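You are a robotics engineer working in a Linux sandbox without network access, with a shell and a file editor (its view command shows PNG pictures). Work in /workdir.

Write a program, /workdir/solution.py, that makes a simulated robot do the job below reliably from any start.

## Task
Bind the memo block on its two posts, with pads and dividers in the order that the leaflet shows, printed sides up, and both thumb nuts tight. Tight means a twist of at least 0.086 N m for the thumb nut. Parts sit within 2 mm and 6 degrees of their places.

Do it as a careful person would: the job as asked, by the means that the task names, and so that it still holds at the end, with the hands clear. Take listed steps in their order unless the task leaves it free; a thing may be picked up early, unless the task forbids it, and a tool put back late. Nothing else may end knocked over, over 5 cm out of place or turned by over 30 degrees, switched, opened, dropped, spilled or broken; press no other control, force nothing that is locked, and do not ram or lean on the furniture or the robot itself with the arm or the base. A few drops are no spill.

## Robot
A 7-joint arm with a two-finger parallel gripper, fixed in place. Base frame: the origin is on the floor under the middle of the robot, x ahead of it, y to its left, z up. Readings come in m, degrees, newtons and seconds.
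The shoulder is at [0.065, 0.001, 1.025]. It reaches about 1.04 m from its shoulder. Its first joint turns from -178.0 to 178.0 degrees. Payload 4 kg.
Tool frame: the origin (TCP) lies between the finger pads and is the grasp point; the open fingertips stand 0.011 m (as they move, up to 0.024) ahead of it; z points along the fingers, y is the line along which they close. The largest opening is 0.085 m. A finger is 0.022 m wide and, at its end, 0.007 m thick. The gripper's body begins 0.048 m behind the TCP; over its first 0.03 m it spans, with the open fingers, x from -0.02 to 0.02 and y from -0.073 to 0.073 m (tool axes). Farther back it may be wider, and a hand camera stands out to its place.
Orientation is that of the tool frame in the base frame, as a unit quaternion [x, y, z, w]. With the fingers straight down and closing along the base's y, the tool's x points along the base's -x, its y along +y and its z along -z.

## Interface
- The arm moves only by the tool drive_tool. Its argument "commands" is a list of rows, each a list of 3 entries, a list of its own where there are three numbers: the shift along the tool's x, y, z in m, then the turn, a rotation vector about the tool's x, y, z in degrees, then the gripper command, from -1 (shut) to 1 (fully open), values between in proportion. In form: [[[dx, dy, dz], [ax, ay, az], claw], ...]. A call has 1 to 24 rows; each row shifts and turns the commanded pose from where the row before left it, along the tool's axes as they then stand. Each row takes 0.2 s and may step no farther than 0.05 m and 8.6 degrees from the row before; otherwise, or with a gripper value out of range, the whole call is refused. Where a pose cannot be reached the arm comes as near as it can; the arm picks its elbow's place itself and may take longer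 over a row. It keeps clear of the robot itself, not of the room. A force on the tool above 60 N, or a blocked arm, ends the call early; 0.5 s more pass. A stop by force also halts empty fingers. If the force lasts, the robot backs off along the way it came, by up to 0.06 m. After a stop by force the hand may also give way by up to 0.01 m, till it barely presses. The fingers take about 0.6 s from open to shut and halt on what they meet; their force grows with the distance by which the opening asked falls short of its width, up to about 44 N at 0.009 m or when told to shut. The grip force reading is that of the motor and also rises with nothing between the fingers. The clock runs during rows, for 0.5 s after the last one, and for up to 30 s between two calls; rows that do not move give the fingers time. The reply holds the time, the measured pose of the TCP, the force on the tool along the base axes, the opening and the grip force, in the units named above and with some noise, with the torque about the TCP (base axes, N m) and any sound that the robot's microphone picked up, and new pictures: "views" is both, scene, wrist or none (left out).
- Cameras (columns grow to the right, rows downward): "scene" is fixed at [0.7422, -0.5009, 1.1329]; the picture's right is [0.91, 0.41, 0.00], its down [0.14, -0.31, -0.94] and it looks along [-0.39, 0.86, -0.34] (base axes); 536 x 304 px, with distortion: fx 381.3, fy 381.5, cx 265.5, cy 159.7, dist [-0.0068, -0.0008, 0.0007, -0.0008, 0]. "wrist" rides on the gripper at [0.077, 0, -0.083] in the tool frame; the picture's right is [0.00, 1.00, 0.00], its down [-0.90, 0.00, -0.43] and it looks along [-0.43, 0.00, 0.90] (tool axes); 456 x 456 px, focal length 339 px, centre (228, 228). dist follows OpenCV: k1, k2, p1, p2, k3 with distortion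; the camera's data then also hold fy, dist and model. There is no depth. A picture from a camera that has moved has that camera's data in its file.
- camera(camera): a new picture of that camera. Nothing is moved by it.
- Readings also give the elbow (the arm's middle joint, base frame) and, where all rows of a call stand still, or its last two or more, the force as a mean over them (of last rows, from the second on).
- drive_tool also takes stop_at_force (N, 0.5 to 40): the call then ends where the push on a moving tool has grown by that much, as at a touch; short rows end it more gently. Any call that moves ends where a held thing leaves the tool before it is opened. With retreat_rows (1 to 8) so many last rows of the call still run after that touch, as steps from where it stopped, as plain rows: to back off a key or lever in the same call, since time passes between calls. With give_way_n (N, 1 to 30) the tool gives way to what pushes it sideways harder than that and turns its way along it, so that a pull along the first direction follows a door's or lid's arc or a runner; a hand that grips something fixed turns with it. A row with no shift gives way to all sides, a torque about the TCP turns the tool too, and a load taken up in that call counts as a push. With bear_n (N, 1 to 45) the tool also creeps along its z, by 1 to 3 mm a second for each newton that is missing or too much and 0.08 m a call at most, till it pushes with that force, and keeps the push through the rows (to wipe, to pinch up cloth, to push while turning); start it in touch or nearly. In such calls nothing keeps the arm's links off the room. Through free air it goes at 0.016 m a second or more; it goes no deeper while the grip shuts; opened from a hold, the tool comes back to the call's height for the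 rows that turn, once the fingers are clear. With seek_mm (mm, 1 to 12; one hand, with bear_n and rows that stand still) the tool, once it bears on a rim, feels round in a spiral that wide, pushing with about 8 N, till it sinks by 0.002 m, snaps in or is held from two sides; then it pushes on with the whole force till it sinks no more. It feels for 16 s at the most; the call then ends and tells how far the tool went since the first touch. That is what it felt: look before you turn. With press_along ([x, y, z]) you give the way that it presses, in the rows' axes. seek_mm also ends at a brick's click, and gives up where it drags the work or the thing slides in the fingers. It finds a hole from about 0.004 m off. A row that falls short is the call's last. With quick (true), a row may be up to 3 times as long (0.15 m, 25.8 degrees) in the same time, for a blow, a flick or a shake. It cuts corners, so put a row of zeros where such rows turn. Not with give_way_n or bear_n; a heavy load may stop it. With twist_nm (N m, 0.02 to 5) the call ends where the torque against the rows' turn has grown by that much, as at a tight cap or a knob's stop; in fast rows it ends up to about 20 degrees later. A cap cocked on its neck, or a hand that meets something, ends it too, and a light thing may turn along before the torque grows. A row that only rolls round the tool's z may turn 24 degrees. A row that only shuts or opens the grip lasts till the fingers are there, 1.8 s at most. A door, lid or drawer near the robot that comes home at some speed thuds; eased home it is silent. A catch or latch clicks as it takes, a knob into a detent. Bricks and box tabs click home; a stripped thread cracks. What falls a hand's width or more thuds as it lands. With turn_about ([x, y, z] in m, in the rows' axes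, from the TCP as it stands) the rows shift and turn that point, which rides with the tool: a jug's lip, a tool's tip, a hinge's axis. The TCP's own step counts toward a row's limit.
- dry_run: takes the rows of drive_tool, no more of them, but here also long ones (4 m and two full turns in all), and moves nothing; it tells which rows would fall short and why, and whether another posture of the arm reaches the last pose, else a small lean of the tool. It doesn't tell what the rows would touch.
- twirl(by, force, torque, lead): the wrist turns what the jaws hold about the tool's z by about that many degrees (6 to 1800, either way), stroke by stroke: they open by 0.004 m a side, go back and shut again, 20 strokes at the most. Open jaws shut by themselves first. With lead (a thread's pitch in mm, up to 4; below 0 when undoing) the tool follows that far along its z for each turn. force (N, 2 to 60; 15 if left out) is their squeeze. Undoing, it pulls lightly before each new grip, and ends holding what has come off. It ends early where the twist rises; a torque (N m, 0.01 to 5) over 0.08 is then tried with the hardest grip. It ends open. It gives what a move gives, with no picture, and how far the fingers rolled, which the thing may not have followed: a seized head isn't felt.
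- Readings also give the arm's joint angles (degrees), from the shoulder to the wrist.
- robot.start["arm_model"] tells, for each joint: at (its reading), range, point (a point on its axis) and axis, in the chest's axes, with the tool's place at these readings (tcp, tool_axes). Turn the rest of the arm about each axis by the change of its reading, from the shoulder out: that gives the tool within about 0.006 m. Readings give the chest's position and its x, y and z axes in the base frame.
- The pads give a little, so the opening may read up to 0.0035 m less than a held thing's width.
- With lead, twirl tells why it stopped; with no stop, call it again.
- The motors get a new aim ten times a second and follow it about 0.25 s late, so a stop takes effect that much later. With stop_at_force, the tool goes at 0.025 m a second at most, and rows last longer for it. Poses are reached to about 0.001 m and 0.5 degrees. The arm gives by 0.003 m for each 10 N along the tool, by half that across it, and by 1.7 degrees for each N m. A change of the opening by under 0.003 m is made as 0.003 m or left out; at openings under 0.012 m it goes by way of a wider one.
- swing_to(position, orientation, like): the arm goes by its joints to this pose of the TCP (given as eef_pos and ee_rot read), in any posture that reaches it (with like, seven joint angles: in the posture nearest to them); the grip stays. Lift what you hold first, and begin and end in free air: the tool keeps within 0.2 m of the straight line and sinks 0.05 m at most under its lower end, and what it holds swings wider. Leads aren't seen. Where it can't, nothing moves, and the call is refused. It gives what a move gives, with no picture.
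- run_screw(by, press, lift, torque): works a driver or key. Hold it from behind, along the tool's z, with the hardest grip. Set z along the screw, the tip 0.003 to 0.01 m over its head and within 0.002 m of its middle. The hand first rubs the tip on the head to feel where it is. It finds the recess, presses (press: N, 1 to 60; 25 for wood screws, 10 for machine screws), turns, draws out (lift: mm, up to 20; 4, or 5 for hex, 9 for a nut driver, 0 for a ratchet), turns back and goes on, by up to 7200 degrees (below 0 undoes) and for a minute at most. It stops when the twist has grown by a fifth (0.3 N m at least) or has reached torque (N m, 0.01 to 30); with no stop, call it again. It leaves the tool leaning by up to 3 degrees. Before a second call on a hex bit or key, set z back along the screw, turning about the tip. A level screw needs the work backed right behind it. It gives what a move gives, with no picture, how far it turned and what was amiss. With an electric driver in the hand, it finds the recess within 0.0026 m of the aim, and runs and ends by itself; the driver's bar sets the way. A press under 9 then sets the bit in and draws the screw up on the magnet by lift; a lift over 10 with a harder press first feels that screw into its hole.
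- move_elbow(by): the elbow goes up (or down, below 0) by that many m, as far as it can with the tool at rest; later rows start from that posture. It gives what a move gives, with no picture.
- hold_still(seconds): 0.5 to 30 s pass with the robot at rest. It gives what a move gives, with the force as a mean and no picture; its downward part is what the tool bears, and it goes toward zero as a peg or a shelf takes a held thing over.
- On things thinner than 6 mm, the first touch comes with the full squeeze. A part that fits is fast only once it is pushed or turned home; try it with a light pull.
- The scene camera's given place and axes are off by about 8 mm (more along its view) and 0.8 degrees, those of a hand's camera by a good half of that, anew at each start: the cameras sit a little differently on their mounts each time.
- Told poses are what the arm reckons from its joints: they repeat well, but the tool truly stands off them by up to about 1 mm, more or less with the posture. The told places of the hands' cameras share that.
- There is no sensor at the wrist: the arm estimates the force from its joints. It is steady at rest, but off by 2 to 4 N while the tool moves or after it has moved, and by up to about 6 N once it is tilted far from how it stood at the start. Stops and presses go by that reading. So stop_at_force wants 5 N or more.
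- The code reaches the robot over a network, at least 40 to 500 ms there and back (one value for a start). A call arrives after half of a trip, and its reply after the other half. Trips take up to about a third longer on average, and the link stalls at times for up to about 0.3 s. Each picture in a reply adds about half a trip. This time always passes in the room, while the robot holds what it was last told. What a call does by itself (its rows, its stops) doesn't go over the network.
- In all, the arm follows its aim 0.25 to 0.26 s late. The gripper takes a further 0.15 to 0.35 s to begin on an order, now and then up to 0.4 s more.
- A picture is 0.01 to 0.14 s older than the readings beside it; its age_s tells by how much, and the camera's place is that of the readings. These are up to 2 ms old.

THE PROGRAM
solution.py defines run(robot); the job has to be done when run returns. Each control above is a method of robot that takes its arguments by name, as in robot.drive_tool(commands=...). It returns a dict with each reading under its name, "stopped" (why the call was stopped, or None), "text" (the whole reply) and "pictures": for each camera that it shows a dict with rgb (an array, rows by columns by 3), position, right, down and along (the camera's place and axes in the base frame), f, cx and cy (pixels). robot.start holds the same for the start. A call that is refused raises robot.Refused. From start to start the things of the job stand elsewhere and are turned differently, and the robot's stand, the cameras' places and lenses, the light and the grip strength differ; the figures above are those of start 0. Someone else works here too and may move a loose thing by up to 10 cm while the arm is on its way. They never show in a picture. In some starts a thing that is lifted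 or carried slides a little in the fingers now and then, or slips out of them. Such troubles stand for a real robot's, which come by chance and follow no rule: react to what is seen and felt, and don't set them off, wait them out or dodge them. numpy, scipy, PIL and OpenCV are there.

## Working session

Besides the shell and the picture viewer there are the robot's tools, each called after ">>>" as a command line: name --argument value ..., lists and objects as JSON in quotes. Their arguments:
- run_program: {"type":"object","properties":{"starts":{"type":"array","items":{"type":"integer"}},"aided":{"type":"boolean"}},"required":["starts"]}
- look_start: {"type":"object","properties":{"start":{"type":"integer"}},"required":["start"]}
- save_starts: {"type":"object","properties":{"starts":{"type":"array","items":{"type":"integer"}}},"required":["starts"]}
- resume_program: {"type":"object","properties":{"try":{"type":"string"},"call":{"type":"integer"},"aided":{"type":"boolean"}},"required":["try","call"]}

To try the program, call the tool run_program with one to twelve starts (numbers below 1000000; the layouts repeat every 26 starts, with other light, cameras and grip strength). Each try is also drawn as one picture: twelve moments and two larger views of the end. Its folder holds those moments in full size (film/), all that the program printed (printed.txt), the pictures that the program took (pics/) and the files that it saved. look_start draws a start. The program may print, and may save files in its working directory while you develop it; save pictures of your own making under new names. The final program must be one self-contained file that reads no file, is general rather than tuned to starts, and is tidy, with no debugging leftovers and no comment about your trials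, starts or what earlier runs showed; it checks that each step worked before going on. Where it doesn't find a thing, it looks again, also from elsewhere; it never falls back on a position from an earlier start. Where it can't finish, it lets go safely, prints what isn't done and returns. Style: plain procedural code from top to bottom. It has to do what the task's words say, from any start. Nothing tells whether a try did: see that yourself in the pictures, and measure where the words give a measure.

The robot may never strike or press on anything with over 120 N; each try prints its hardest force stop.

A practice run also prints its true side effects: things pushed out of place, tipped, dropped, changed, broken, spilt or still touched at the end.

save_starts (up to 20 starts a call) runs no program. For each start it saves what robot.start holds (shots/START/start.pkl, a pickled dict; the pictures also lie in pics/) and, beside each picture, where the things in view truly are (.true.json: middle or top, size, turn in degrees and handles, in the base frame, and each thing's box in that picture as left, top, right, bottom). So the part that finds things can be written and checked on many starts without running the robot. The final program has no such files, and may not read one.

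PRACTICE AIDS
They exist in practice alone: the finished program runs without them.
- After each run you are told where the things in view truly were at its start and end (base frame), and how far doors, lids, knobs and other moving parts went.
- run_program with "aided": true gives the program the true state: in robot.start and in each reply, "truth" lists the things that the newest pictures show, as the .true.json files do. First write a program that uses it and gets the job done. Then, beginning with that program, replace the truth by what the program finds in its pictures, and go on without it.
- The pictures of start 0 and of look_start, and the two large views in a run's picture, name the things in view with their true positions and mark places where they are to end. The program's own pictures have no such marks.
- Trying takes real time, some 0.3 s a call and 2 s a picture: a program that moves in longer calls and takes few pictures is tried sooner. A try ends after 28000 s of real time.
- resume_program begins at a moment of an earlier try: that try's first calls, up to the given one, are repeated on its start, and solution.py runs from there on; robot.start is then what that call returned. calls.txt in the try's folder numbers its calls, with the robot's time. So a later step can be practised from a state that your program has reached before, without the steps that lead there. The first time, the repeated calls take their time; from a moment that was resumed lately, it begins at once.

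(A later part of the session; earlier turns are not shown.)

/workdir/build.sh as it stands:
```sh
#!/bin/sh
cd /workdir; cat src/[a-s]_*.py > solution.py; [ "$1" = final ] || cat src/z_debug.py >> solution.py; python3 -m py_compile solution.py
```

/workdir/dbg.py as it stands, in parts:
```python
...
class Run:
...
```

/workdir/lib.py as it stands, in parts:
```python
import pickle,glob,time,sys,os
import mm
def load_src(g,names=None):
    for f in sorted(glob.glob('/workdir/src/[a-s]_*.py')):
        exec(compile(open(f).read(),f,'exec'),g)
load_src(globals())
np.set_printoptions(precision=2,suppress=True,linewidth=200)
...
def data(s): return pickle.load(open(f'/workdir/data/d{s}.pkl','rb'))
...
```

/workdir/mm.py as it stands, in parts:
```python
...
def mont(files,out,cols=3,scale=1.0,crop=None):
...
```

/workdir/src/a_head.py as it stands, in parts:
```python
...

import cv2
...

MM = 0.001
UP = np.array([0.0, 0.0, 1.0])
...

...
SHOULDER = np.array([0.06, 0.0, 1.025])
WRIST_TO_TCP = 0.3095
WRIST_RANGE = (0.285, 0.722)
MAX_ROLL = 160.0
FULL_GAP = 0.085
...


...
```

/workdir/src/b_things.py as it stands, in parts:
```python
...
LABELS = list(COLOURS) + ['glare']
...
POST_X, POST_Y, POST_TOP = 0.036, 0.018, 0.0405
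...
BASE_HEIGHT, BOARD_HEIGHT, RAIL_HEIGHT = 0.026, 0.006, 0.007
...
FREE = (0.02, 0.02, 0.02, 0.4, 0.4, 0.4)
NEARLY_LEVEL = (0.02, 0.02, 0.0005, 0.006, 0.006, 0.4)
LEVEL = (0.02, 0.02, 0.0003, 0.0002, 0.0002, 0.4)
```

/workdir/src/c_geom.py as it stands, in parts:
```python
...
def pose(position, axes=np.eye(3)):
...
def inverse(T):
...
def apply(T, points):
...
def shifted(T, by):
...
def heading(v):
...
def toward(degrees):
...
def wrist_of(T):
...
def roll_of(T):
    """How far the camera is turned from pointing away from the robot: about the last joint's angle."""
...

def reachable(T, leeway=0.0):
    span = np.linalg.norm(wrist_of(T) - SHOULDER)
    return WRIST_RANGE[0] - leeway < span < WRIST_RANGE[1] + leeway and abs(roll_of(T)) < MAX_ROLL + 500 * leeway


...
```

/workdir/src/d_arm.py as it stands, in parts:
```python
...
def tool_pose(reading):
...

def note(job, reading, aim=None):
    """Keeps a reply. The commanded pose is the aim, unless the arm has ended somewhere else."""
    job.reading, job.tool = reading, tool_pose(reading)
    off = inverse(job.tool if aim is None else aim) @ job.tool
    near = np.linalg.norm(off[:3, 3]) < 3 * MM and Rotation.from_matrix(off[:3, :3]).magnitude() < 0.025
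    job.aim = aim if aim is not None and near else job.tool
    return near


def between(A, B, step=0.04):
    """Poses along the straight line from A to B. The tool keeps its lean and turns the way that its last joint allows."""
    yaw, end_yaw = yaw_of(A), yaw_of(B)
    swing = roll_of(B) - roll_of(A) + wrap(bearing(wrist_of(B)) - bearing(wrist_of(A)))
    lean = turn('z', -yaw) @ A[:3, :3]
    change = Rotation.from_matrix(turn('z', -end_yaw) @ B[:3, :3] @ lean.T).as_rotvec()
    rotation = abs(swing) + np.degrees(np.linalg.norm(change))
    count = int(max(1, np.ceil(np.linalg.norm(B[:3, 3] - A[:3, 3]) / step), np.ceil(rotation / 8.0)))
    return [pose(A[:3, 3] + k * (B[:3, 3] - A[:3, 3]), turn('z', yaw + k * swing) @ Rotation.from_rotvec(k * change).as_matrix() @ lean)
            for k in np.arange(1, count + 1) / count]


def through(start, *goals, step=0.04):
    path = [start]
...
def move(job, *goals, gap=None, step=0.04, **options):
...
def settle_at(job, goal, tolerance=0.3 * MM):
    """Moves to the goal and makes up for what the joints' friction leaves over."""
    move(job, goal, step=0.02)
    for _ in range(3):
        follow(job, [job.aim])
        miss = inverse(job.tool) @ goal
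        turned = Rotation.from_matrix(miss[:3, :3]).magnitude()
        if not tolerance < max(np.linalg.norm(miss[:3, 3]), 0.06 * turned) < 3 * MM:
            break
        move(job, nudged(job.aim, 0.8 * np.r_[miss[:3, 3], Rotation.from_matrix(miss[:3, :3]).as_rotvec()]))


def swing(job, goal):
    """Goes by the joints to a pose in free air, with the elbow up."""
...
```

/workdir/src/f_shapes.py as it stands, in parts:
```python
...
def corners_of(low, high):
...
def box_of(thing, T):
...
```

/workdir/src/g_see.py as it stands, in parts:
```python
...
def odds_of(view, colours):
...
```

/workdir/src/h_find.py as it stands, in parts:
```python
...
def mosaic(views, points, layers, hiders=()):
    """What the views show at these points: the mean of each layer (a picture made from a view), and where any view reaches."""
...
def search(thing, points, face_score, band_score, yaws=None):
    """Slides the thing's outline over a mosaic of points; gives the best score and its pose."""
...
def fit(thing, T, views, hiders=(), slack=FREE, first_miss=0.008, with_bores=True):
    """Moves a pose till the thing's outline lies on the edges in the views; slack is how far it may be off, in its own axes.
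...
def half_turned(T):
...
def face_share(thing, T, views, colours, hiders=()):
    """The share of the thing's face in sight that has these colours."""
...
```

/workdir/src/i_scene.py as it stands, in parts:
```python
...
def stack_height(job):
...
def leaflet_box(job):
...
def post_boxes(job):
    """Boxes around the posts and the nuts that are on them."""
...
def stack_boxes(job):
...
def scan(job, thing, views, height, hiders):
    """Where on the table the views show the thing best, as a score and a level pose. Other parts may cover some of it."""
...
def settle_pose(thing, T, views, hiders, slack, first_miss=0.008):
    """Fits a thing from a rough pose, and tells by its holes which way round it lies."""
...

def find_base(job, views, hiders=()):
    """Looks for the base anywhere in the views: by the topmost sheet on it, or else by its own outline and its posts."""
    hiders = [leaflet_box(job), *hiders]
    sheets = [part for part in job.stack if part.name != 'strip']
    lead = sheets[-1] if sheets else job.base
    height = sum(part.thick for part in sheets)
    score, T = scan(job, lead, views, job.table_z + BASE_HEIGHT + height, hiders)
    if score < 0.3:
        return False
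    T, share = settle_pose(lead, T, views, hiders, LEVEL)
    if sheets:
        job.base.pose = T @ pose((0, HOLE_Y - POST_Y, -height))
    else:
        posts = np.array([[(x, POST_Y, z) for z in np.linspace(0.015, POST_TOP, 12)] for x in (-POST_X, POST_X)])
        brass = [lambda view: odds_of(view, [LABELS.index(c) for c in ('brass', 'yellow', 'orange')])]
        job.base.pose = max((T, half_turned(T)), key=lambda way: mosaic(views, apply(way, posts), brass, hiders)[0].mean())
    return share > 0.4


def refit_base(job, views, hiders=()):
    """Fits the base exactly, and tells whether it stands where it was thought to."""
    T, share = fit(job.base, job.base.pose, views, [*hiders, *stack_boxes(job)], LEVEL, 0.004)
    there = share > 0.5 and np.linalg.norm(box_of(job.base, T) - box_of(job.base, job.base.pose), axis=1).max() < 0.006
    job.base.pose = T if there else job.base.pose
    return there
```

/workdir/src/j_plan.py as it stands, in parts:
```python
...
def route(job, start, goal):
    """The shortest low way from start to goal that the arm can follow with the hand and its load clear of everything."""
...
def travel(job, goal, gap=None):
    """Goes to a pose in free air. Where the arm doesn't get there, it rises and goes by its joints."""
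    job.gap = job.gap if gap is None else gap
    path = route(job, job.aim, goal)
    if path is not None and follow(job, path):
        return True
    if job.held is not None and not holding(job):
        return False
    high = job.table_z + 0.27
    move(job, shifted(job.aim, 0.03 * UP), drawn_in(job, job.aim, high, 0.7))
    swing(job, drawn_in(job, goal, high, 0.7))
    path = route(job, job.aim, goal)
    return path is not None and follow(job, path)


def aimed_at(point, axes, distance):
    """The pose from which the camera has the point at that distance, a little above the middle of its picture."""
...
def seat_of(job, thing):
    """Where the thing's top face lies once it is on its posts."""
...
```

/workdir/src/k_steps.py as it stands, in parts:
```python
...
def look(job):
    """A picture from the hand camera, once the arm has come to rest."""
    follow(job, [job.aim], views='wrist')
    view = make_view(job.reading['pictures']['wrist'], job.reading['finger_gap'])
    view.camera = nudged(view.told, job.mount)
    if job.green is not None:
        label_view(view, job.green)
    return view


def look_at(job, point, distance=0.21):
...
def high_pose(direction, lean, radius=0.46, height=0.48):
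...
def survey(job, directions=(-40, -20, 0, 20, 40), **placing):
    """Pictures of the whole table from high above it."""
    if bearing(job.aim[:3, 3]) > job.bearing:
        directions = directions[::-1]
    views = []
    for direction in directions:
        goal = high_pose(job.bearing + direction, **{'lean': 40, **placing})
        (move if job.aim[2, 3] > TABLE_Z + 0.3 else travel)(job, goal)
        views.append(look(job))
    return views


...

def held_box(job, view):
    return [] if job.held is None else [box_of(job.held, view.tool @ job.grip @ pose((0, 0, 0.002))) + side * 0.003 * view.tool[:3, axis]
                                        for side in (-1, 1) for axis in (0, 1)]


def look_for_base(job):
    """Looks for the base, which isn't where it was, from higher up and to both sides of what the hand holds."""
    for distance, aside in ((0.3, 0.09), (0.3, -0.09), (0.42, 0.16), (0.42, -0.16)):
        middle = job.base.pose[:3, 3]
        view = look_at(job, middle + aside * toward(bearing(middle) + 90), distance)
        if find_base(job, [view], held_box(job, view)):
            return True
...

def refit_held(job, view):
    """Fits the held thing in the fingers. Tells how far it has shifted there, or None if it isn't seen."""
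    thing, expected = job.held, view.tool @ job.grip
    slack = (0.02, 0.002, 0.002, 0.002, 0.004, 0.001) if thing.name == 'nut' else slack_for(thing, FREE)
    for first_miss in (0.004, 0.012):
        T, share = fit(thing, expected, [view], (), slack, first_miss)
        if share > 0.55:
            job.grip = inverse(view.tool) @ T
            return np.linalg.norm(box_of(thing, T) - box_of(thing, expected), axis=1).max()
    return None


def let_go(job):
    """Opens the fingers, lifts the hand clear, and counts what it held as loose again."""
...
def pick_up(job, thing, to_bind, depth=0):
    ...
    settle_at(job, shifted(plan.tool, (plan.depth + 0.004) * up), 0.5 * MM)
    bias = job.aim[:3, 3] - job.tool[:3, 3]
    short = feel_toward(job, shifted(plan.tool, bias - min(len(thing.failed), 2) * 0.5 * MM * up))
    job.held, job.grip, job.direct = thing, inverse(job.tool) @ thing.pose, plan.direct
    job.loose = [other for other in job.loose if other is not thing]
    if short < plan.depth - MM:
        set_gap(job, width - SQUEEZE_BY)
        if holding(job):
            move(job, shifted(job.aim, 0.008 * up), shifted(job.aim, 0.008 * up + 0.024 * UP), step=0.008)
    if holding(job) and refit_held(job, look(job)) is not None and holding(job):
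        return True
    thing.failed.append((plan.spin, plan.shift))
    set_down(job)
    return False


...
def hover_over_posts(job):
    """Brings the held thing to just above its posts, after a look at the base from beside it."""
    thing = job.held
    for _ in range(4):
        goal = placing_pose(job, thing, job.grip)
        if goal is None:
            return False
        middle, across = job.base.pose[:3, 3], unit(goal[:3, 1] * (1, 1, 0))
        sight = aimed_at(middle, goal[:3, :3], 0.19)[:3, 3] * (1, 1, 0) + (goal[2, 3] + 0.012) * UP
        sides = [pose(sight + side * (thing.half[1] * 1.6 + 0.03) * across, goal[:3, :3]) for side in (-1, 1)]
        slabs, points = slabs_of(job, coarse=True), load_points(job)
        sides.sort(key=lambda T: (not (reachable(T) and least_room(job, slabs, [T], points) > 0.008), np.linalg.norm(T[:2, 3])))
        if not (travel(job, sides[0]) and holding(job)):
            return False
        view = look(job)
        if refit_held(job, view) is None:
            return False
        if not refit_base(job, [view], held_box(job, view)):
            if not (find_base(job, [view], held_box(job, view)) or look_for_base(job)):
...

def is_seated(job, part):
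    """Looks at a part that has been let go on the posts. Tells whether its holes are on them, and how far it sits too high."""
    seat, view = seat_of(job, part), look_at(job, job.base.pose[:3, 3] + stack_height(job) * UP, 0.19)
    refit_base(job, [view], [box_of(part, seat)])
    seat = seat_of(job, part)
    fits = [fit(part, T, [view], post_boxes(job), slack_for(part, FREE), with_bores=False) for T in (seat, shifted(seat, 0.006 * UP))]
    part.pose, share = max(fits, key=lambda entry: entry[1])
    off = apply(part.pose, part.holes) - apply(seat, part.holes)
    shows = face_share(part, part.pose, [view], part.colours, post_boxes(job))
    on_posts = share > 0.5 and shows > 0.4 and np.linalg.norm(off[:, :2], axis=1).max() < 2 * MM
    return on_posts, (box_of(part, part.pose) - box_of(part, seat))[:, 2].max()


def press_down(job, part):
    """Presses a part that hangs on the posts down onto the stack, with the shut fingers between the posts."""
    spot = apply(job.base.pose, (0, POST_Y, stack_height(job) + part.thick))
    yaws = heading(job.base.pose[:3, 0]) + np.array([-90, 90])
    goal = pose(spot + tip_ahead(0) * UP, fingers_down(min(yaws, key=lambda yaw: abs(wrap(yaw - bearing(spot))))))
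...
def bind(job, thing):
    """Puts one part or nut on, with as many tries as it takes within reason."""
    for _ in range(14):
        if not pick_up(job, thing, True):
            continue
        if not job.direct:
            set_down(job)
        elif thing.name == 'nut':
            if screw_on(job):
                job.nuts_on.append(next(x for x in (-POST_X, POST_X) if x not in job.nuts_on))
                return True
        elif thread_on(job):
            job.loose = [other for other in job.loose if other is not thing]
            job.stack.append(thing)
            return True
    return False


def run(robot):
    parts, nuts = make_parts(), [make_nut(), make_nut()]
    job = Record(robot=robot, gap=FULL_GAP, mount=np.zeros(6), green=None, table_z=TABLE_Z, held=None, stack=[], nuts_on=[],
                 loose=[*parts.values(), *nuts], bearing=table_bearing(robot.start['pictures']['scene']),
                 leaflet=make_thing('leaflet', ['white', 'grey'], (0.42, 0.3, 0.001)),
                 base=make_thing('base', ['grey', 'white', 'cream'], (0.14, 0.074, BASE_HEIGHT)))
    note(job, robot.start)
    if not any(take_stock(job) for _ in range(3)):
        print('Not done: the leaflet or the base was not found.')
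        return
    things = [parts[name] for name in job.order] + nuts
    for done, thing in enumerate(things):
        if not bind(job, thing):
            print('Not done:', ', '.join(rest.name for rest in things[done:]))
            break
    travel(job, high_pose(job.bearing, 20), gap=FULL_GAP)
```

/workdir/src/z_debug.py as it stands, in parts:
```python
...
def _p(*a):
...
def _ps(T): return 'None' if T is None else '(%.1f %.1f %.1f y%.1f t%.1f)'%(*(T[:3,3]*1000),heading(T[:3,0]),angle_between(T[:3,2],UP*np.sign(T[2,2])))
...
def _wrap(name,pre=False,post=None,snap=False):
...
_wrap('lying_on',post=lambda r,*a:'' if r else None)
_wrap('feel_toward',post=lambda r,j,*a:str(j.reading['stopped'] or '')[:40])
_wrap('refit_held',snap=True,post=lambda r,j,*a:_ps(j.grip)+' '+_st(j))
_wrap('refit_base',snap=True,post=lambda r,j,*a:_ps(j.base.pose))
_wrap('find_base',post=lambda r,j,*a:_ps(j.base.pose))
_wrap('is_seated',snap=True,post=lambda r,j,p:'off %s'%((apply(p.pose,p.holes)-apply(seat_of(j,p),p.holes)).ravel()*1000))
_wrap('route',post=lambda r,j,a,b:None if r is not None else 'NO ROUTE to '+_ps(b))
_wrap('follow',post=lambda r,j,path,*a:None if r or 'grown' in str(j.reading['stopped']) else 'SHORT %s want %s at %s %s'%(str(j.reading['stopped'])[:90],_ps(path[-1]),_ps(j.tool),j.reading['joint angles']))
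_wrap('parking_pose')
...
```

```bash
cd /workdir; python3 - <<'E'
import re
def sub(f,a,b,n=1):
    s=open('src/'+f).read(); assert s.count(a)>=1,(f,a); assert n!=1 or s.count(a)==1,(f,a,s.count(a)); open('src/'+f,'w').write(s.replace(a,b))
open('ed.py','w').write('''def sub(f,a,b,n=1):
    s=open('/workdir/src/'+f).read(); assert s.count(a)>=1,(f,a); assert n!=1 or s.count(a)==1,(f,a,s.count(a)); open('/workdir/src/'+f,'w').write(s.replace(a,b))
def fn(f,name,new):
    import re
    s=open('/workdir/src/'+f).read(); m=re.search(r'^def '+name+r'\\(.*?(?=\\n\\n\\n|\\Z)',s,re.S|re.M); assert m,name
    tail=s[m.end():] or '\\n'
    open('/workdir/src/'+f,'w').write(s[:m.start()]+new.strip('\\n')+tail if new.strip() else s[:m.start()]+tail.lstrip('\\n'))
''')
from ed import fn
sub('a_head.py','WRIST_TO_TCP = 0.3095','UPPER_ARM, FOREARM, WRIST_TO_TCP = 0.4208, 0.3143, 0.3095')
sub('a_head.py','MAX_ROLL = 160.0','MAX_ROLL, MIN_BEND = 160.0, 7.0')
fn('c_geom.py','reachable','''
def bend_of(T):
    """How far the hand points below the line of the forearm, with the elbow up. Near zero the wrist flips."""
    arm = wrist_of(T) - SHOULDER
    span = np.linalg.norm(arm)
    forearm = np.arcsin(arm[2] / span) - np.arccos(np.clip((FOREARM ** 2 + span ** 2 - UPPER_ARM ** 2) / (2 * FOREARM * span), -1, 1))
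    return np.degrees(forearm - np.arctan2(T[2, 2], T[:3, 2] @ toward(heading(arm))))


def reachable(T, leeway=0.0):
    span = np.linalg.norm(wrist_of(T) - SHOULDER)
    return (WRIST_RANGE[0] - leeway < span < WRIST_RANGE[1] + leeway and abs(roll_of(T)) < MAX_ROLL + 500 * leeway
            and bend_of(T) > MIN_BEND - 500 * leeway)
''')
fn('d_arm.py','note','''
def note(job, reading, aim=None):
    """Keeps a reply, and the pose that the arm is now commanded to: the aim, or else the measured one."""
    job.reading, job.tool = reading, tool_pose(reading)
    job.aim = job.tool if aim is None else aim


def off_aim(job):
    off = inverse(job.aim) @ job.tool
    return max(np.linalg.norm(off[:3, 3]), 0.1 * Rotation.from_matrix(off[:3, :3]).magnitude())


def drive(job, path, **options):
    """One call with a row for each pose. A stop leaves the arm commanded to where it is."""
    rows, claw = [], float(np.clip(2 * job.gap / FULL_GAP - 1, -1, 1))
    for before, T in zip([job.aim, *path], path):
        step = inverse(before) @ T
        rows.append([step[:3, 3].tolist(), Rotation.from_matrix(step[:3, :3]).as_rotvec(degrees=True).tolist(), claw])
    reading = job.robot.drive_tool(commands=rows, **{'views': 'none', **options})
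    note(job, reading, None if reading['stopped'] else path[-1])
    return not reading['stopped']
''')
fn('d_arm.py','follow','''
def follow(job, path, gap=None, **options):
    """Drives through the poses. Tells whether the arm got to the last one unhindered."""
    job.gap = job.gap if gap is None else gap
    for first in range(0, len(path), 24):
        if not drive(job, path[first:first + 24], **options):
            return False
        if off_aim(job) > 2 * MM and not drive(job, [job.aim] * 2):
            return False
        if off_aim(job) > 5 * MM:
            job.aim = job.tool
            return False
    return True
''')
sub('k_steps.py',"    follow(job, [job.aim], views='wrist')","    drive(job, [job.aim], views='wrist')")
sub('d_arm.py',"        follow(job, [job.aim])\n        miss","        drive(job, [job.aim])\n        miss")
sub('d_arm.py',"0.06 * turned) < 3 * MM:","0.06 * turned) < 5 * MM:")
sub('j_plan.py',"    path = route(job, job.aim, goal)\n    if path is not None and follow","    path = route(job, job.aim, goal) if job.reading['joint angles'][5] > 0 else None\n    if path is not None and follow")
sub('k_steps.py',"    views.append(look(job))\n    job.green, pairs","    views.append(look(job))\n    swing(job, high_pose(job.bearing, 20))\n    job.green, pairs")
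sub('b_things.py','LEVEL = (0.02, 0.02, 0.0003, 0.0002, 0.0002, 0.4)','LEVEL = (0.02, 0.02, 0.00003, 0.0002, 0.0002, 0.4)\nIN_FINGERS = (0.02, 0.001, 0.02, 0.002, 0.4, 0.01)')
sub('b_things.py','NEARLY_LEVEL = (0.02, 0.02, 0.0005','NEARLY_LEVEL = (0.02, 0.02, 0.0005')
fn('i_scene.py','find_base','''
def find_base(job, views, hiders=()):
    """Looks for the base anywhere in the views: by the topmost sheet on it, or else by its own outline and its posts."""
    hiders = [leaflet_box(job), *hiders]
    score, T = scan(job, job.top, views, job.table_z + BASE_HEIGHT + job.top_place[2, 3], hiders)
    if score < 0.3:
        return False
    T, share = settle_pose(job.top, T, views, hiders, LEVEL)
    posts = np.array([[(x, POST_Y, z) for z in np.linspace(stack_height(job) + 0.003, POST_TOP, 12)] for x in (-POST_X, POST_X)])
    brass = [lambda view: odds_of(view, [LABELS.index(c) for c in ('brass', 'yellow', 'orange')])]
    ways = [way @ inverse(job.top_place) for way in (T, half_turned(T))]
    if share > 0.4:
        job.base.pose = ways[0] if job.stack else max(ways, key=lambda way: mosaic(views, apply(way, posts), brass, hiders)[0].mean())
    return share > 0.4
''')
fn('i_scene.py','refit_base','''
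def refit_base(job, views, hiders=()):
    """Fits the base exactly, by the topmost sheet if there is one. Tells whether it stands where it was thought to."""
    expected = job.base.pose @ job.top_place
    T, share = fit(job.top, expected, views, [*hiders, *post_boxes(job)], LEVEL, 0.004, with_bores=False)
    there = share > 0.5 and np.linalg.norm(box_of(job.top, T) - box_of(job.top, expected), axis=1).max() < 0.006
    job.base.pose = T @ inverse(job.top_place) if there else job.base.pose
    return there
''')
fn('k_steps.py','held_box','''
def held_box(job, view):
    """Boxes around what the hand holds."""
    if job.held is None:
        return []
    (x, y), tab, T = job.held.half + 1.5 * MM, job.held.tab, view.tool @ job.grip
    boxes = [corners_of((-x, -y, -job.held.thick), (x, y, 0))]
    if tab is not None:
        boxes.append(corners_of((tab - 0.014, -y - 0.008, -job.held.thick), (tab + 0.014, -y, 0)))
    return [apply(T, box) for box in boxes]
''')
fn('k_steps.py','refit_held','''
def refit_held(job, view):
    """Fits the held thing in the fingers. Tells how far it has shifted there, or None if it isn't seen."""
    thing, expected = job.held, view.tool @ job.grip
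    slack = (0.02, 0.002, 0.002, 0.002, 0.004, 0.001) if thing.name == 'nut' else IN_FINGERS
    ends = [(-POST_X, 0, 0), (POST_X, 0, 0)] if len(thing.holes) else [(0, 0, 0)]
    for first_miss in (0.004, 0.012):
        T, share = fit(thing, expected, [view], (), slack, first_miss)
        if share > 0.55:
            job.grip = inverse(view.tool) @ T
            return np.linalg.norm(apply(T, ends) - apply(expected, ends), axis=1).max()
    return None
''')
sub('k_steps.py',"""        sight = aimed_at(middle, goal[:3, :3], 0.19)[:3, 3] * (1, 1, 0) + (goal[2, 3] + 0.012) * UP
        sides = [pose(sight + side * (thing.half[1] * 1.6 + 0.03) * across, goal[:3, :3]) for side in (-1, 1)]
""","""        sight = aimed_at(middle + stack_height(job) * UP, goal[:3, :3], 0.21)[:3, 3]
        sides = [pose(sight + side * (thing.half[1] * 1.7 + 0.04) * across, goal[:3, :3]) for side in (-1, 1)]
""")
fn('k_steps.py','is_seated','''
def is_seated(job, part):
    """Looks at a part that has been let go on the posts. Tells whether its holes are on them, and how far it sits too high."""
    view = look_at(job, job.base.pose[:3, 3] + stack_height(job) * UP, 0.19)
    T, share = fit(job.base, job.base.pose, [view], [box_of(part, seat_of(job, part)), *stack_boxes(job)], LEVEL, 0.004)
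    job.base.pose = T if share > 0.5 else job.base.pose
    seat = seat_of(job, part)
    fits = [fit(part, T, [view], post_boxes(job), (*FREE[:3], 0.004, *FREE[4:]), with_bores=False) for T in (seat, shifted(seat, 0.006 * UP))]
    part.pose, share = max(fits, key=lambda entry: entry[1])
    off = apply(part.pose, part.holes) - apply(seat, part.holes)
    shows = face_share(part, part.pose, [view], part.colours, post_boxes(job))
    on_posts = share > 0.5 and shows > 0.4 and np.linalg.norm(off[:, :2], axis=1).max() < 2 * MM
    if on_posts and off[:, 2].max() < 4 * MM:
        part.pose = fit(part, seat, [view], post_boxes(job), LEVEL, 0.004, with_bores=False)[0]
    part.off = off
    return on_posts, off[:, 2].max()
''')
sub('k_steps.py',"""            job.stack.append(thing)
""","""            job.stack.append(thing)
            if thing.name != 'strip':
                job.top, job.top_place = thing, inverse(job.base.pose) @ thing.pose
""")
sub('k_steps.py',"    note(job, robot.start)\n","    job.top, job.top_place = job.base, np.eye(4)\n    note(job, robot.start)\n")
sub('k_steps.py',"""            move(job, shifted(job.aim, 0.008 * up), shifted(job.aim, 0.008 * up + 0.024 * UP), step=0.008)
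""","""            on_base = np.linalg.norm((thing.pose - job.base.pose)[:2, 3]) < 0.14 and thing.pose[2, 3] > job.base.pose[2, 3]
            lift = job.base.pose[2, 3] + POST_TOP + 0.015 - thing.pose[2, 3] if on_base else 0.0
            move(job, shifted(job.aim, 0.008 * up), shifted(job.aim, 0.008 * up + max(lift, 0.024) * UP), step=0.008)
""")
sub('z_debug.py',"'off %s'%((apply(p.pose,p.holes)-apply(seat_of(j,p),p.holes)).ravel()*1000))","'off %s base %s'%(p.off.ravel()*1000,_ps(j.base.pose)))")
sub('z_debug.py',"""_wrap('follow',post=lambda r,j,path,*a:None if r or 'grown' in str(j.reading['stopped']) else 'SHORT %s want %s at %s %s'%(str(j.reading['stopped'])[:90],_ps(path[-1]),_ps(j.tool),j.reading['joint angles']))""",
"""def _fol(r,j,path,*a):
    q=j.reading['joint angles']
    if not r and 'as much as was asked' not in str(j.reading['stopped']): _p('SHORT %s want %s at %s %s'%(str(j.reading['stopped'] or j.reading['text'].replace('\\n','|'))[:150],_ps(path[-1]),_ps(j.tool),q))
    elif q[5]<5 or abs(q[2])>75 or abs(q[4])>100 or abs(q[6])>170: _p('ODD',q,'bend %.0f roll %.0f'%(bend_of(j.tool),roll_of(j.tool)))
_wrap('follow',post=_fol)""")
sub('z_debug.py',"str(j.reading['stopped'] or '')[:40])","('touch' if 'as much' in str(j.reading['stopped']) else '')+' z%.1f'%(j.tool[2,3]*1000))")
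E
./build.sh; echo ok
```

```text
ok
```

>>> run_program --starts '[104,107]'

```text
start 104: the program ran to its end; ended at 994 s after 744 calls; force stops 0; side effects: none; picture: runs/018_start104/film.png
truly, at the start (base frame, m): memo block base middle [0.394, 0.421, 0.773], turned 118.0 degrees; blue paper pad middle [0.115, 0.451, 0.757], turned 115.0 degrees; purple tab divider middle [0.563, 0.231, 0.754], turned -45.0 degrees; green paper pad middle [0.01, 0.553, 0.755], turned -48.0 degrees; teal tab divider middle [0.244, 0.561, 0.754], turned -48.0 degrees; yellow paper pad middle [0.479, 0.006, 0.752], turned -155.0 degrees; red tab divider middle [0.107, 0.438, 0.754], turned -48.0 degrees; orange paper pad middle [0.144, 0.734, 0.753], turned 26.0 degrees; white tab divider middle [0.668, 0.125, 0.754], turned -45.0 degrees; pink paper pad middle [0.191, 0.595, 0.757], turned 62.0 degrees; floral memo cover middle [0.674, 0.266, 0.744], turned 15.0 degrees; brass binding strip middle [0.541, -0.002, 0.754], turned -46.0 degrees; thumb nut middle [0.359, 0.232, 0.746], turned -73.0 degrees; thumb nut middle [0.235, 0.365, 0.746], turned 90.0 degrees; pad board middle [0.128, 0.558, 0.746], turned -48.0 degrees
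truly, at the end (base frame, m): memo block base middle [0.394, 0.421, 0.773], turned 118.0 degrees; blue paper pad middle [0.393, 0.42, 0.768], turned 118.0 degrees; purple tab divider middle [0.397, 0.422, 0.771], turned 118.0 degrees; green paper pad middle [0.393, 0.42, 0.774], turned 118.0 degrees; teal tab divider middle [0.396, 0.422, 0.777], turned 118.0 degrees; yellow paper pad middle [0.393, 0.421, 0.78], turned 118.0 degrees; red tab divider middle [0.396, 0.422, 0.783], turned 118.0 degrees; orange paper pad middle [0.393, 0.42, 0.786], turned 118.0 degrees; white tab divider middle [0.397, 0.422, 0.789], turned 118.0 degrees; pink paper pad middle [0.393, 0.42, 0.792], turned 118.0 degrees; floral memo cover middle [0.392, 0.421, 0.795], turned 118.0 degrees; brass binding strip middle [0.294, 0.358, 0.741], turned 120.0 degrees; thumb nut middle [0.359, 0.232, 0.746], turned -73.0 degrees; thumb nut middle [0.23, 0.362, 0.746], turned 92.0 degrees; memo block leaflet middle [0.532, 0.532, 0.873], turned -45.0 degrees
no grasp strip
no grasp strip
no grasp strip
no grasp strip
Not done: strip, nut, nut
stack 10 nuts 0 views 158 cpu 63

start 107: the program ran to its end; ended at 1228 s after 932 calls; force stops 1, the hardest at 60 N; side effects: none; picture: runs/018_start107/film.png
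truly, at the start (base frame, m): memo block base middle [0.359, 0.461, 0.773], turned -15.0 degrees; blue paper pad middle [0.051, 0.624, 0.753], turned 57.0 degrees; purple tab divider middle [0.564, 0.312, 0.754], turned -41.0 degrees; green paper pad middle [-0.011, 0.737, 0.746], turned 55.0 degrees; teal tab divider middle [0.253, 0.653, 0.754], turned -46.0 degrees; yellow paper pad middle [0.72, 0.248, 0.753], turned 17.0 degrees; red tab divider middle [0.122, 0.524, 0.754], turned -46.0 degrees; orange paper pad middle [0.184, 0.792, 0.75], turned -87.0 degrees; white tab divider middle [0.677, 0.214, 0.754], turned -41.0 degrees; pink paper pad middle [0.105, 0.457, 0.746], turned 132.0 degrees; floral memo cover middle [0.546, 0.093, 0.756], turned 72.0 degrees; thumb nut middle [0.419, 0.317, 0.746], turned -107.0 degrees; thumb nut middle [0.253, 0.392, 0.746], turned 178.0 degrees
truly, at the end (base frame, m): memo block base middle [0.359, 0.461, 0.773], turned -15.0 degrees; blue paper pad middle [0.359, 0.463, 0.768], turned -15.0 degrees; purple tab divider middle [0.358, 0.46, 0.771], turned -15.0 degrees; green paper pad middle [0.359, 0.463, 0.774], turned -14.0 degrees; teal tab divider middle [0.358, 0.46, 0.777], turned -14.0 degrees; yellow paper pad middle [0.359, 0.464, 0.78], turned -15.0 degrees; red tab divider middle [0.358, 0.46, 0.783], turned -14.0 degrees; orange paper pad middle [0.359, 0.464, 0.786], turned -15.0 degrees; white tab divider middle [0.358, 0.459, 0.789], turned -14.0 degrees; pink paper pad middle [0.36, 0.464, 0.792], turned -15.0 degrees; floral memo cover middle [0.36, 0.463, 0.795], turned -14.0 degrees; brass binding strip middle [0.363, 0.48, 0.797], turned -14.0 degrees; thumb nut middle [0.419, 0.317, 0.746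], turned -107.0 degrees; thumb nut middle [0.201, 0.443, 0.746], turned 177.0 degrees
no grasp nut
no grasp nut
no grasp nut
no grasp nut
no grasp nut
no grasp nut
no grasp nut
no grasp nut
no grasp nut
no grasp nut
Not done: nut, nut
stack 11 nuts 0 views 189 cpu 63
```

```bash
cd /workdir; grep -v "refit_held\|refit_base\|hover_over\|thread_on$" runs/018_start104/log.txt | cut -c1-190 | sed -n '1,175p' | grep -v "best_grasp.*direct\|pick_up -> True\|feel_toward.*m  z"
```

```text
    0 v0   take_stock
    1 v0    swing (15.6 452.4 1106.7 y95.6 t40.0)
    5 v0    swing -> None 
   18 v5    ODD [63.2, -9.5, 6.7, 136.4, -6.4, -11.0, 6.9] bend -11 roll 0
   19 v6    swing (295.1 343.4 1115.4 y55.6 t20.0)
   24 v6    swing -> None 
   24 v6    find_base [   ] -> True (393.1 421.5 766.0 y117.6 t0.0)
   42 v9    find_base [  ] -> True (394.3 421.6 766.0 y117.7 t0.0)
   49 v9    feel_toward (405.7 432.0 783.9 y81.7 t14.0) -> 8.29m touch z792.2
   50 v9    find_base [  ] -> True (394.2 421.2 766.2 y117.7 t0.0)
   50 v9    calibrate_at_base [   ] -> True mount [ 1.05 -2.87 -0.78] [-0.32  0.01  0.53] table 740.3 base (394.2 421.2 766.2 y117.7 t0.0)
   50 v9   take_stock -> True 
   50 v9   pick_up blue True
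   96 v16   is_seated blue -> [True 0.22m] off [-0.53 -0.38  0.22 -0.56 -0.39 -0.42] base (394.4 420.7 766.2 y117.6 t0.0)
   96 v16  thread_on -> True 
   96 v16  pick_up purple True
  142 v23   is_seated purple -> [True -0.23m] off [-0.65 -0.25 -0.23 -0.6  -0.22 -0.67] base (394.1 420.7 766.2 y117.7 t0.0)
  142 v23  thread_on -> True 
  142 v23  pick_up green True
  204 v33   is_seated green -> [False 14.49m] off [-2.03 -1.22 10.85 -1.57 -1.08 14.49] base (393.0 421.7 766.2 y118.0 t0.0)
  204 v33  thread_on -> False 
  204 v33  pick_up green True
  244 v38   feel_toward (393.1 419.9 825.6 y-62.0 t14.0) -> 3.92m touch z829.5
  258 v41   feel_toward (394.1 419.5 823.8 y-62.2 t13.8) -> 5.82m touch z829.6
  269 v44   feel_toward (393.6 419.9 824.5 y-62.1 t14.8) -> 5.00m touch z829.5
  271 v45   set_down
  271 v45    parking_pose green -> (278.7 389.5 762.6 y-60.2 t14.8) 
  279 v46   set_down -> None 
  279 v46  thread_on -> False 
  279 v46  pick_up green True
  325 v53   is_seated green -> [True 0.89m] off [-0.14 -1.21 -0.14 -0.23 -1.27  0.89] base (394.1 421.9 766.2 y118.0 t0.0)
  325 v53  thread_on -> True 
  325 v53  pick_up teal True
  328 v54   lying_on teal -> [pink] 
  328 v54   pick_up pink False 1
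  331 v55    best_grasp pink -> plan(spin0 lean14 shift0 depth4.3 cost0.8 roll-18 INDIRECT) (190.4 595.1 759.1 y61.7 t1.4) sh0.98
  335 v56    best_grasp pink -> plan(spin0 lean14 shift0 depth4.6 cost0.8 roll-19 INDIRECT) (190.5 595.2 758.9 y61.7 t1.8) sh0.96
  349 v57   set_down
  349 v57    parking_pose pink -> (262.9 422.2 763.2 y44.9 t13.6) 
  354 v58    feel_toward (262.9 422.2 764.4 y44.9 t13.6) -> 5.96m touch z770.4
  357 v58   set_down -> None 
  357 v58  pick_up -> False gap62.0 F0
  357 v58  pick_up teal True
  402 v65   is_seated teal -> [True 0.42m] off [-1.08 -0.79  0.42 -0.93 -0.71 -0.37] base (394.4 422.1 766.2 y118.0 t0.0)
  402 v65  thread_on -> True 
  402 v65  pick_up yellow True
  454 v72   is_seated yellow -> [True 0.40m] off [-1.3   0.14  0.4  -1.    0.3   0.13] base (394.8 420.9 766.2 y118.2 t0.0)
  454 v72  thread_on -> True 
  454 v72  pick_up red True
  506 v80   feel_toward (387.4 434.0 819.8 y-62.1 t13.7) -> 4.49m touch z824.3
  521 v83   feel_toward (387.7 434.2 820.2 y-62.3 t13.6) -> 3.38m touch z823.6
  523 v84   set_down
  523 v84    parking_pose red -> (311.5 338.5 758.4 y-60.1 t13.3) 
  530 v85   set_down -> None 
  530 v85  thread_on -> False 
  530 v85  pick_up red True
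  573 v92   is_seated red -> [True -0.15m] off [-1.47 -0.02 -0.15 -1.66 -0.13 -0.97] base (394.8 420.7 766.2 y118.2 t0.0)
  573 v92  thread_on -> True 
  573 v92  pick_up orange True
  611 v97   feel_toward (395.6 418.4 823.9 y118.3 t21.8) -> 5.10m touch z829.0
  632 v102  is_seated orange -> [True 0.41m] off [-0.33 -0.32  0.41 -0.36 -0.33  0.26] base (394.9 420.9 766.2 y118.2 t0.0)
  632 v102 thread_on -> True 
  632 v102 pick_up white True
  678 v109  is_seated white -> [True -0.35m] off [-0.88 -0.45 -0.55 -0.71 -0.36 -0.35] base (394.8 420.6 766.2 y118.1 t0.0)
  678 v109 thread_on -> True 
  678 v109 pick_up pink True
  721 v116  is_seated pink -> [True 0.13m] off [-0.03 -1.25 -0.48 -0.23 -1.36  0.13] base (394.0 421.1 766.2 y117.9 t0.0)
  721 v116 thread_on -> True 
  721 v116 pick_up cover True
  763 v123  is_seated cover -> [True 0.25m] off [-0.76  0.27  0.19 -0.83  0.23  0.25] base (394.1 420.5 766.2 y117.8 t0.0)
  763 v123 thread_on -> True 
  763 v123 pick_up strip True
  792 v127  set_down
  792 v127   parking_pose strip -> (294.3 358.4 763.5 y120.0 t15.1) 
  800 v128  set_down -> None 
  800 v128 thread_on -> False 
  800 v128 pick_up strip True
  815 v130  set_down
  818 v130  set_down -> None 
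  818 v130 pick_up -> False gap24.0 F0
  818 v130 pick_up strip True
  818 v130  look_for strip
  821 v131  look_for -> True 
  824 v132  best_grasp strip -> None (294.1 357.9 740.3 y119.8 t0.0) sh1.00
  824 v132  drag_nearer strip
  824 v132  drag_nearer -> None 
  824 v132 pick_up -> False gap24.0 F0
  824 v132 pick_up strip True
  826 v133  best_grasp strip -> None (294.1 357.9 740.3 y-60.1 t0.0) sh0.39
  826 v133  drag_nearer strip
  826 v133  drag_nearer -> None 
  826 v133 pick_up -> False gap24.0 F0
  826 v133 pick_up strip True
  829 v134  best_grasp strip -> None (294.2 358.0 740.3 y119.8 t0.0) sh0.51
  829 v134  drag_nearer strip
  829 v134  drag_nearer -> None 
  829 v134 pick_up -> False gap24.0 F0
  829 v134 pick_up strip True
```

```bash
cd /workdir; awk '$1>=142 && $1<=272' runs/018_start104/log.txt | cut -c1-170 | grep -v "hover_over\|thread_on$"; awk '$1>=763 && $1<=820' runs/018_start104/log.txt | cut -c1-170; python3 -c "
import json
print(json.load(open('/workdir/shots/0/pics/000_scene.true.json'))['things'][:2])"
```

```text
  142 v23   is_seated purple -> [True -0.23m] off [-0.65 -0.25 -0.23 -0.6  -0.22 -0.67] base (394.1 420.7 766.2 y117.7 t0.0)
  142 v23  thread_on -> True 
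  142 v23  pick_up green True
  147 v24   best_grasp green -> plan(spin180 lean14 shift0 depth5.5 cost0.8 roll41 direct) (9.8 553.1 757.5 y-48.3 t0.5) sh1.00
  150 v25   best_grasp green -> plan(spin180 lean14 shift0 depth5.5 cost0.8 roll42 direct) (9.9 552.8 757.8 y-48.3 t0.2) sh0.97
  159 v25   feel_toward (9.6 552.5 776.3 y131.7 t14.2) -> -1.04m  z775.3
  164 v26   refit_held  -> 1.42m (-4.2 -0.0 17.8 y179.9 t14.4) gap51.9 F21
  164 v26  pick_up -> True gap51.9 F21
  171 v27    refit_held  -> 0.19m (-4.3 -0.0 17.8 y179.9 t14.2) gap51.9 F21
  171 v27    refit_base [] -> True (394.1 421.3 766.2 y117.6 t0.0)
  179 v28    refit_held  -> 0.35m (-4.2 -0.0 17.9 y180.0 t14.5) gap51.9 F20
  180 v28   feel_toward (393.6 421.6 824.3 y-62.5 t14.1) -> 0.22m  z824.5
  181 v29   refit_held  -> 3.65m (-4.3 0.0 18.1 y179.8 t20.1) gap51.9 F21
  185 v30    refit_held  -> 0.19m (-4.3 -0.1 18.2 y179.8 t20.2) gap51.9 F21
  185 v30    refit_base [] -> True (394.1 421.2 766.2 y117.6 t0.0)
  193 v31    refit_held  -> 0.14m (-4.3 -0.0 18.1 y179.9 t20.1) gap51.9 F20
  195 v31   feel_toward (392.6 423.2 825.1 y-62.5 t20.1) -> -0.52m  z824.6
  196 v32   refit_held  -> 0.34m (-4.2 0.0 18.0 y179.9 t19.8) gap51.9 F20
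  204 v33   is_seated green -> [False 14.49m] off [-2.03 -1.22 10.85 -1.57 -1.08 14.49] base (393.0 421.7 766.2 y118.0 t0.0)
  204 v33  thread_on -> False 
  204 v33  pick_up green True
  207 v34   best_grasp green -> plan(spin180 lean14 shift0 depth5.5 cost1.0 roll76 direct) (391.9 420.9 792.9 y-62.4 t17.0) sh0.84
  213 v35   best_grasp green -> plan(spin180 lean14 shift0 depth5.5 cost1.0 roll76 direct) (391.8 420.6 793.3 y-62.4 t16.1) sh0.83
  222 v35   feel_toward (396.2 423.0 810.8 y113.7 t22.9) -> -0.31m  z810.5
  227 v36   refit_held  -> 0.92m (-5.2 -0.2 17.8 y179.9 t14.0) gap51.9 F20
  227 v36  pick_up -> True gap51.9 F20
  234 v37    refit_held  -> 0.15m (-5.3 -0.2 17.8 y179.8 t14.1) gap51.9 F20
  234 v37    refit_base [] -> True (394.4 421.3 766.2 y118.1 t0.0)
  242 v38    refit_held  -> 0.29m (-5.1 -0.1 17.7 y179.8 t14.2) gap51.9 F20
  244 v38   feel_toward (393.1 419.9 825.6 y-62.0 t14.0) -> 3.92m touch z829.5
  245 v39   refit_held  -> 0.09m (-5.1 -0.1 17.7 y179.8 t14.1) gap51.9 F20
  248 v40    refit_held  -> 0.25m (-5.3 -0.2 17.7 y179.8 t14.0) gap51.9 F20
  248 v40    refit_base [] -> True (394.4 421.3 766.2 y118.1 t0.0)
  256 v41    refit_held  -> 0.27m (-5.1 -0.1 17.7 y179.8 t14.2) gap51.9 F21
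  258 v41   feel_toward (394.1 419.5 823.8 y-62.2 t13.8) -> 5.82m touch z829.6
  258 v42   refit_held  -> 0.19m (-5.1 -0.2 17.7 y179.8 t14.5) gap51.9 F20
  262 v43    refit_held  -> 0.29m (-5.3 -0.1 17.8 y179.8 t14.4) gap51.9 F21
  262 v43    refit_base [] -> True (394.5 421.2 766.2 y118.1 t0.0)
  268 v44    refit_held  -> 0.26m (-5.1 -0.2 17.7 y179.8 t14.5) gap51.9 F20
  269 v44   feel_toward (393.6 419.9 824.5 y-62.1 t14.8) -> 5.00m touch z829.5
  270 v45   refit_held  -> 0.35m (-5.0 -0.1 17.6 y179.8 t14.8) gap51.9 F20
  271 v45   set_down
  271 v45    parking_pose green -> (278.7 389.5 762.6 y-60.2 t14.8) 
  763 v123  is_seated cover -> [True 0.25m] off [-0.76  0.27  0.19 -0.83  0.23  0.25] base (394.1 420.5 766.2 y117.8 t0.0)
  763 v123 thread_on -> True 
  763 v123 pick_up strip True
  767 v124  best_grasp strip -> plan(spin180 lean14 shift0 depth5.5 cost0.9 roll-52 direct) (540.8 -2.1 754.8 y134.2 t0.4) sh1.00
  773 v125  best_grasp strip -> plan(spin180 lean14 shift0 depth5.5 cost0.9 roll-53 direct) (540.7 -1.8 755.2 y134.3 t0.5) sh0.96
  782 v125  feel_toward (541.1 -2.1 774.0 y-45.7 t14.5) -> 1.06m  z775.1
  786 v126  refit_held  -> 2.07m (-6.1 -0.0 20.4 y180.0 t15.1) gap14.1 F21
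  786 v126 pick_up -> True gap14.1 F21
  786 v126 thread_on
  786 v126  hover_over_posts
  792 v127   refit_held  -> None (-6.1 -0.0 20.4 y180.0 t15.1) gap14.1 F21
  792 v127  hover_over_posts -> False 
  792 v127  set_down
  792 v127   parking_pose strip -> (294.3 358.4 763.5 y120.0 t15.1) 
  796 v128   refit_held  -> 0.30m (-6.3 -0.0 20.5 y180.0 t15.3) gap14.1 F21
  798 v128   feel_toward (294.3 358.4 766.8 y120.0 t15.1) -> 0.41m  z767.2
  800 v128  set_down -> None 
  800 v128 thread_on -> False 
  800 v128 pick_up strip True
  802 v129  best_grasp strip -> plan(spin0 lean14 shift-4 depth1.3 cost3.7 roll72 direct) (293.9 358.1 740.4 y119.8 t1.0) sh0.98
  805 v130  best_grasp strip -> plan(spin0 lean14 shift0 depth1.7 cost3.3 roll72 direct) (294.2 357.9 740.9 y119.8 t0.4) sh0.98
  815 v130  feel_toward (294.1 357.1 764.1 y119.8 t13.6) -> 2.00m  z766.0
  815 v130  set_down
  818 v130  set_down -> None 
  818 v130 pick_up -> False gap24.0 F0
  818 v130 pick_up strip True
  818 v130  look_for strip
[{'name': 'memo block base', 'centre': [0.394, 0.421, 0.773], 'size': [0.14, 0.074, 0.067], 'yaw': 118.0, 'tilt': 0, 'foot_top_z': [0.74, 0.807], 'box': [265, 145, 298, 182]}, {'name': 'blue paper pad', 'centre': [0.115, 0.451, 0.757], 'size': [0.12, 0.052, 0.004], 'yaw': 115.0, 'tilt': 0, 'foot_top_z': [0.755, 0.759], 'box': [188, 143, 210, 157]}]
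```

```bash
cd /workdir; python3 - <<'E'
from dbg import *
r=Run('start104')
ims=[cv2.imread(r.pics[n-1]) for n in (27,30,31,32,33,36,37,38,79,80,126,127)]
mm.mont(ims,'tmp/m.png',4,0.9)
E
```

```text
(no output)
```

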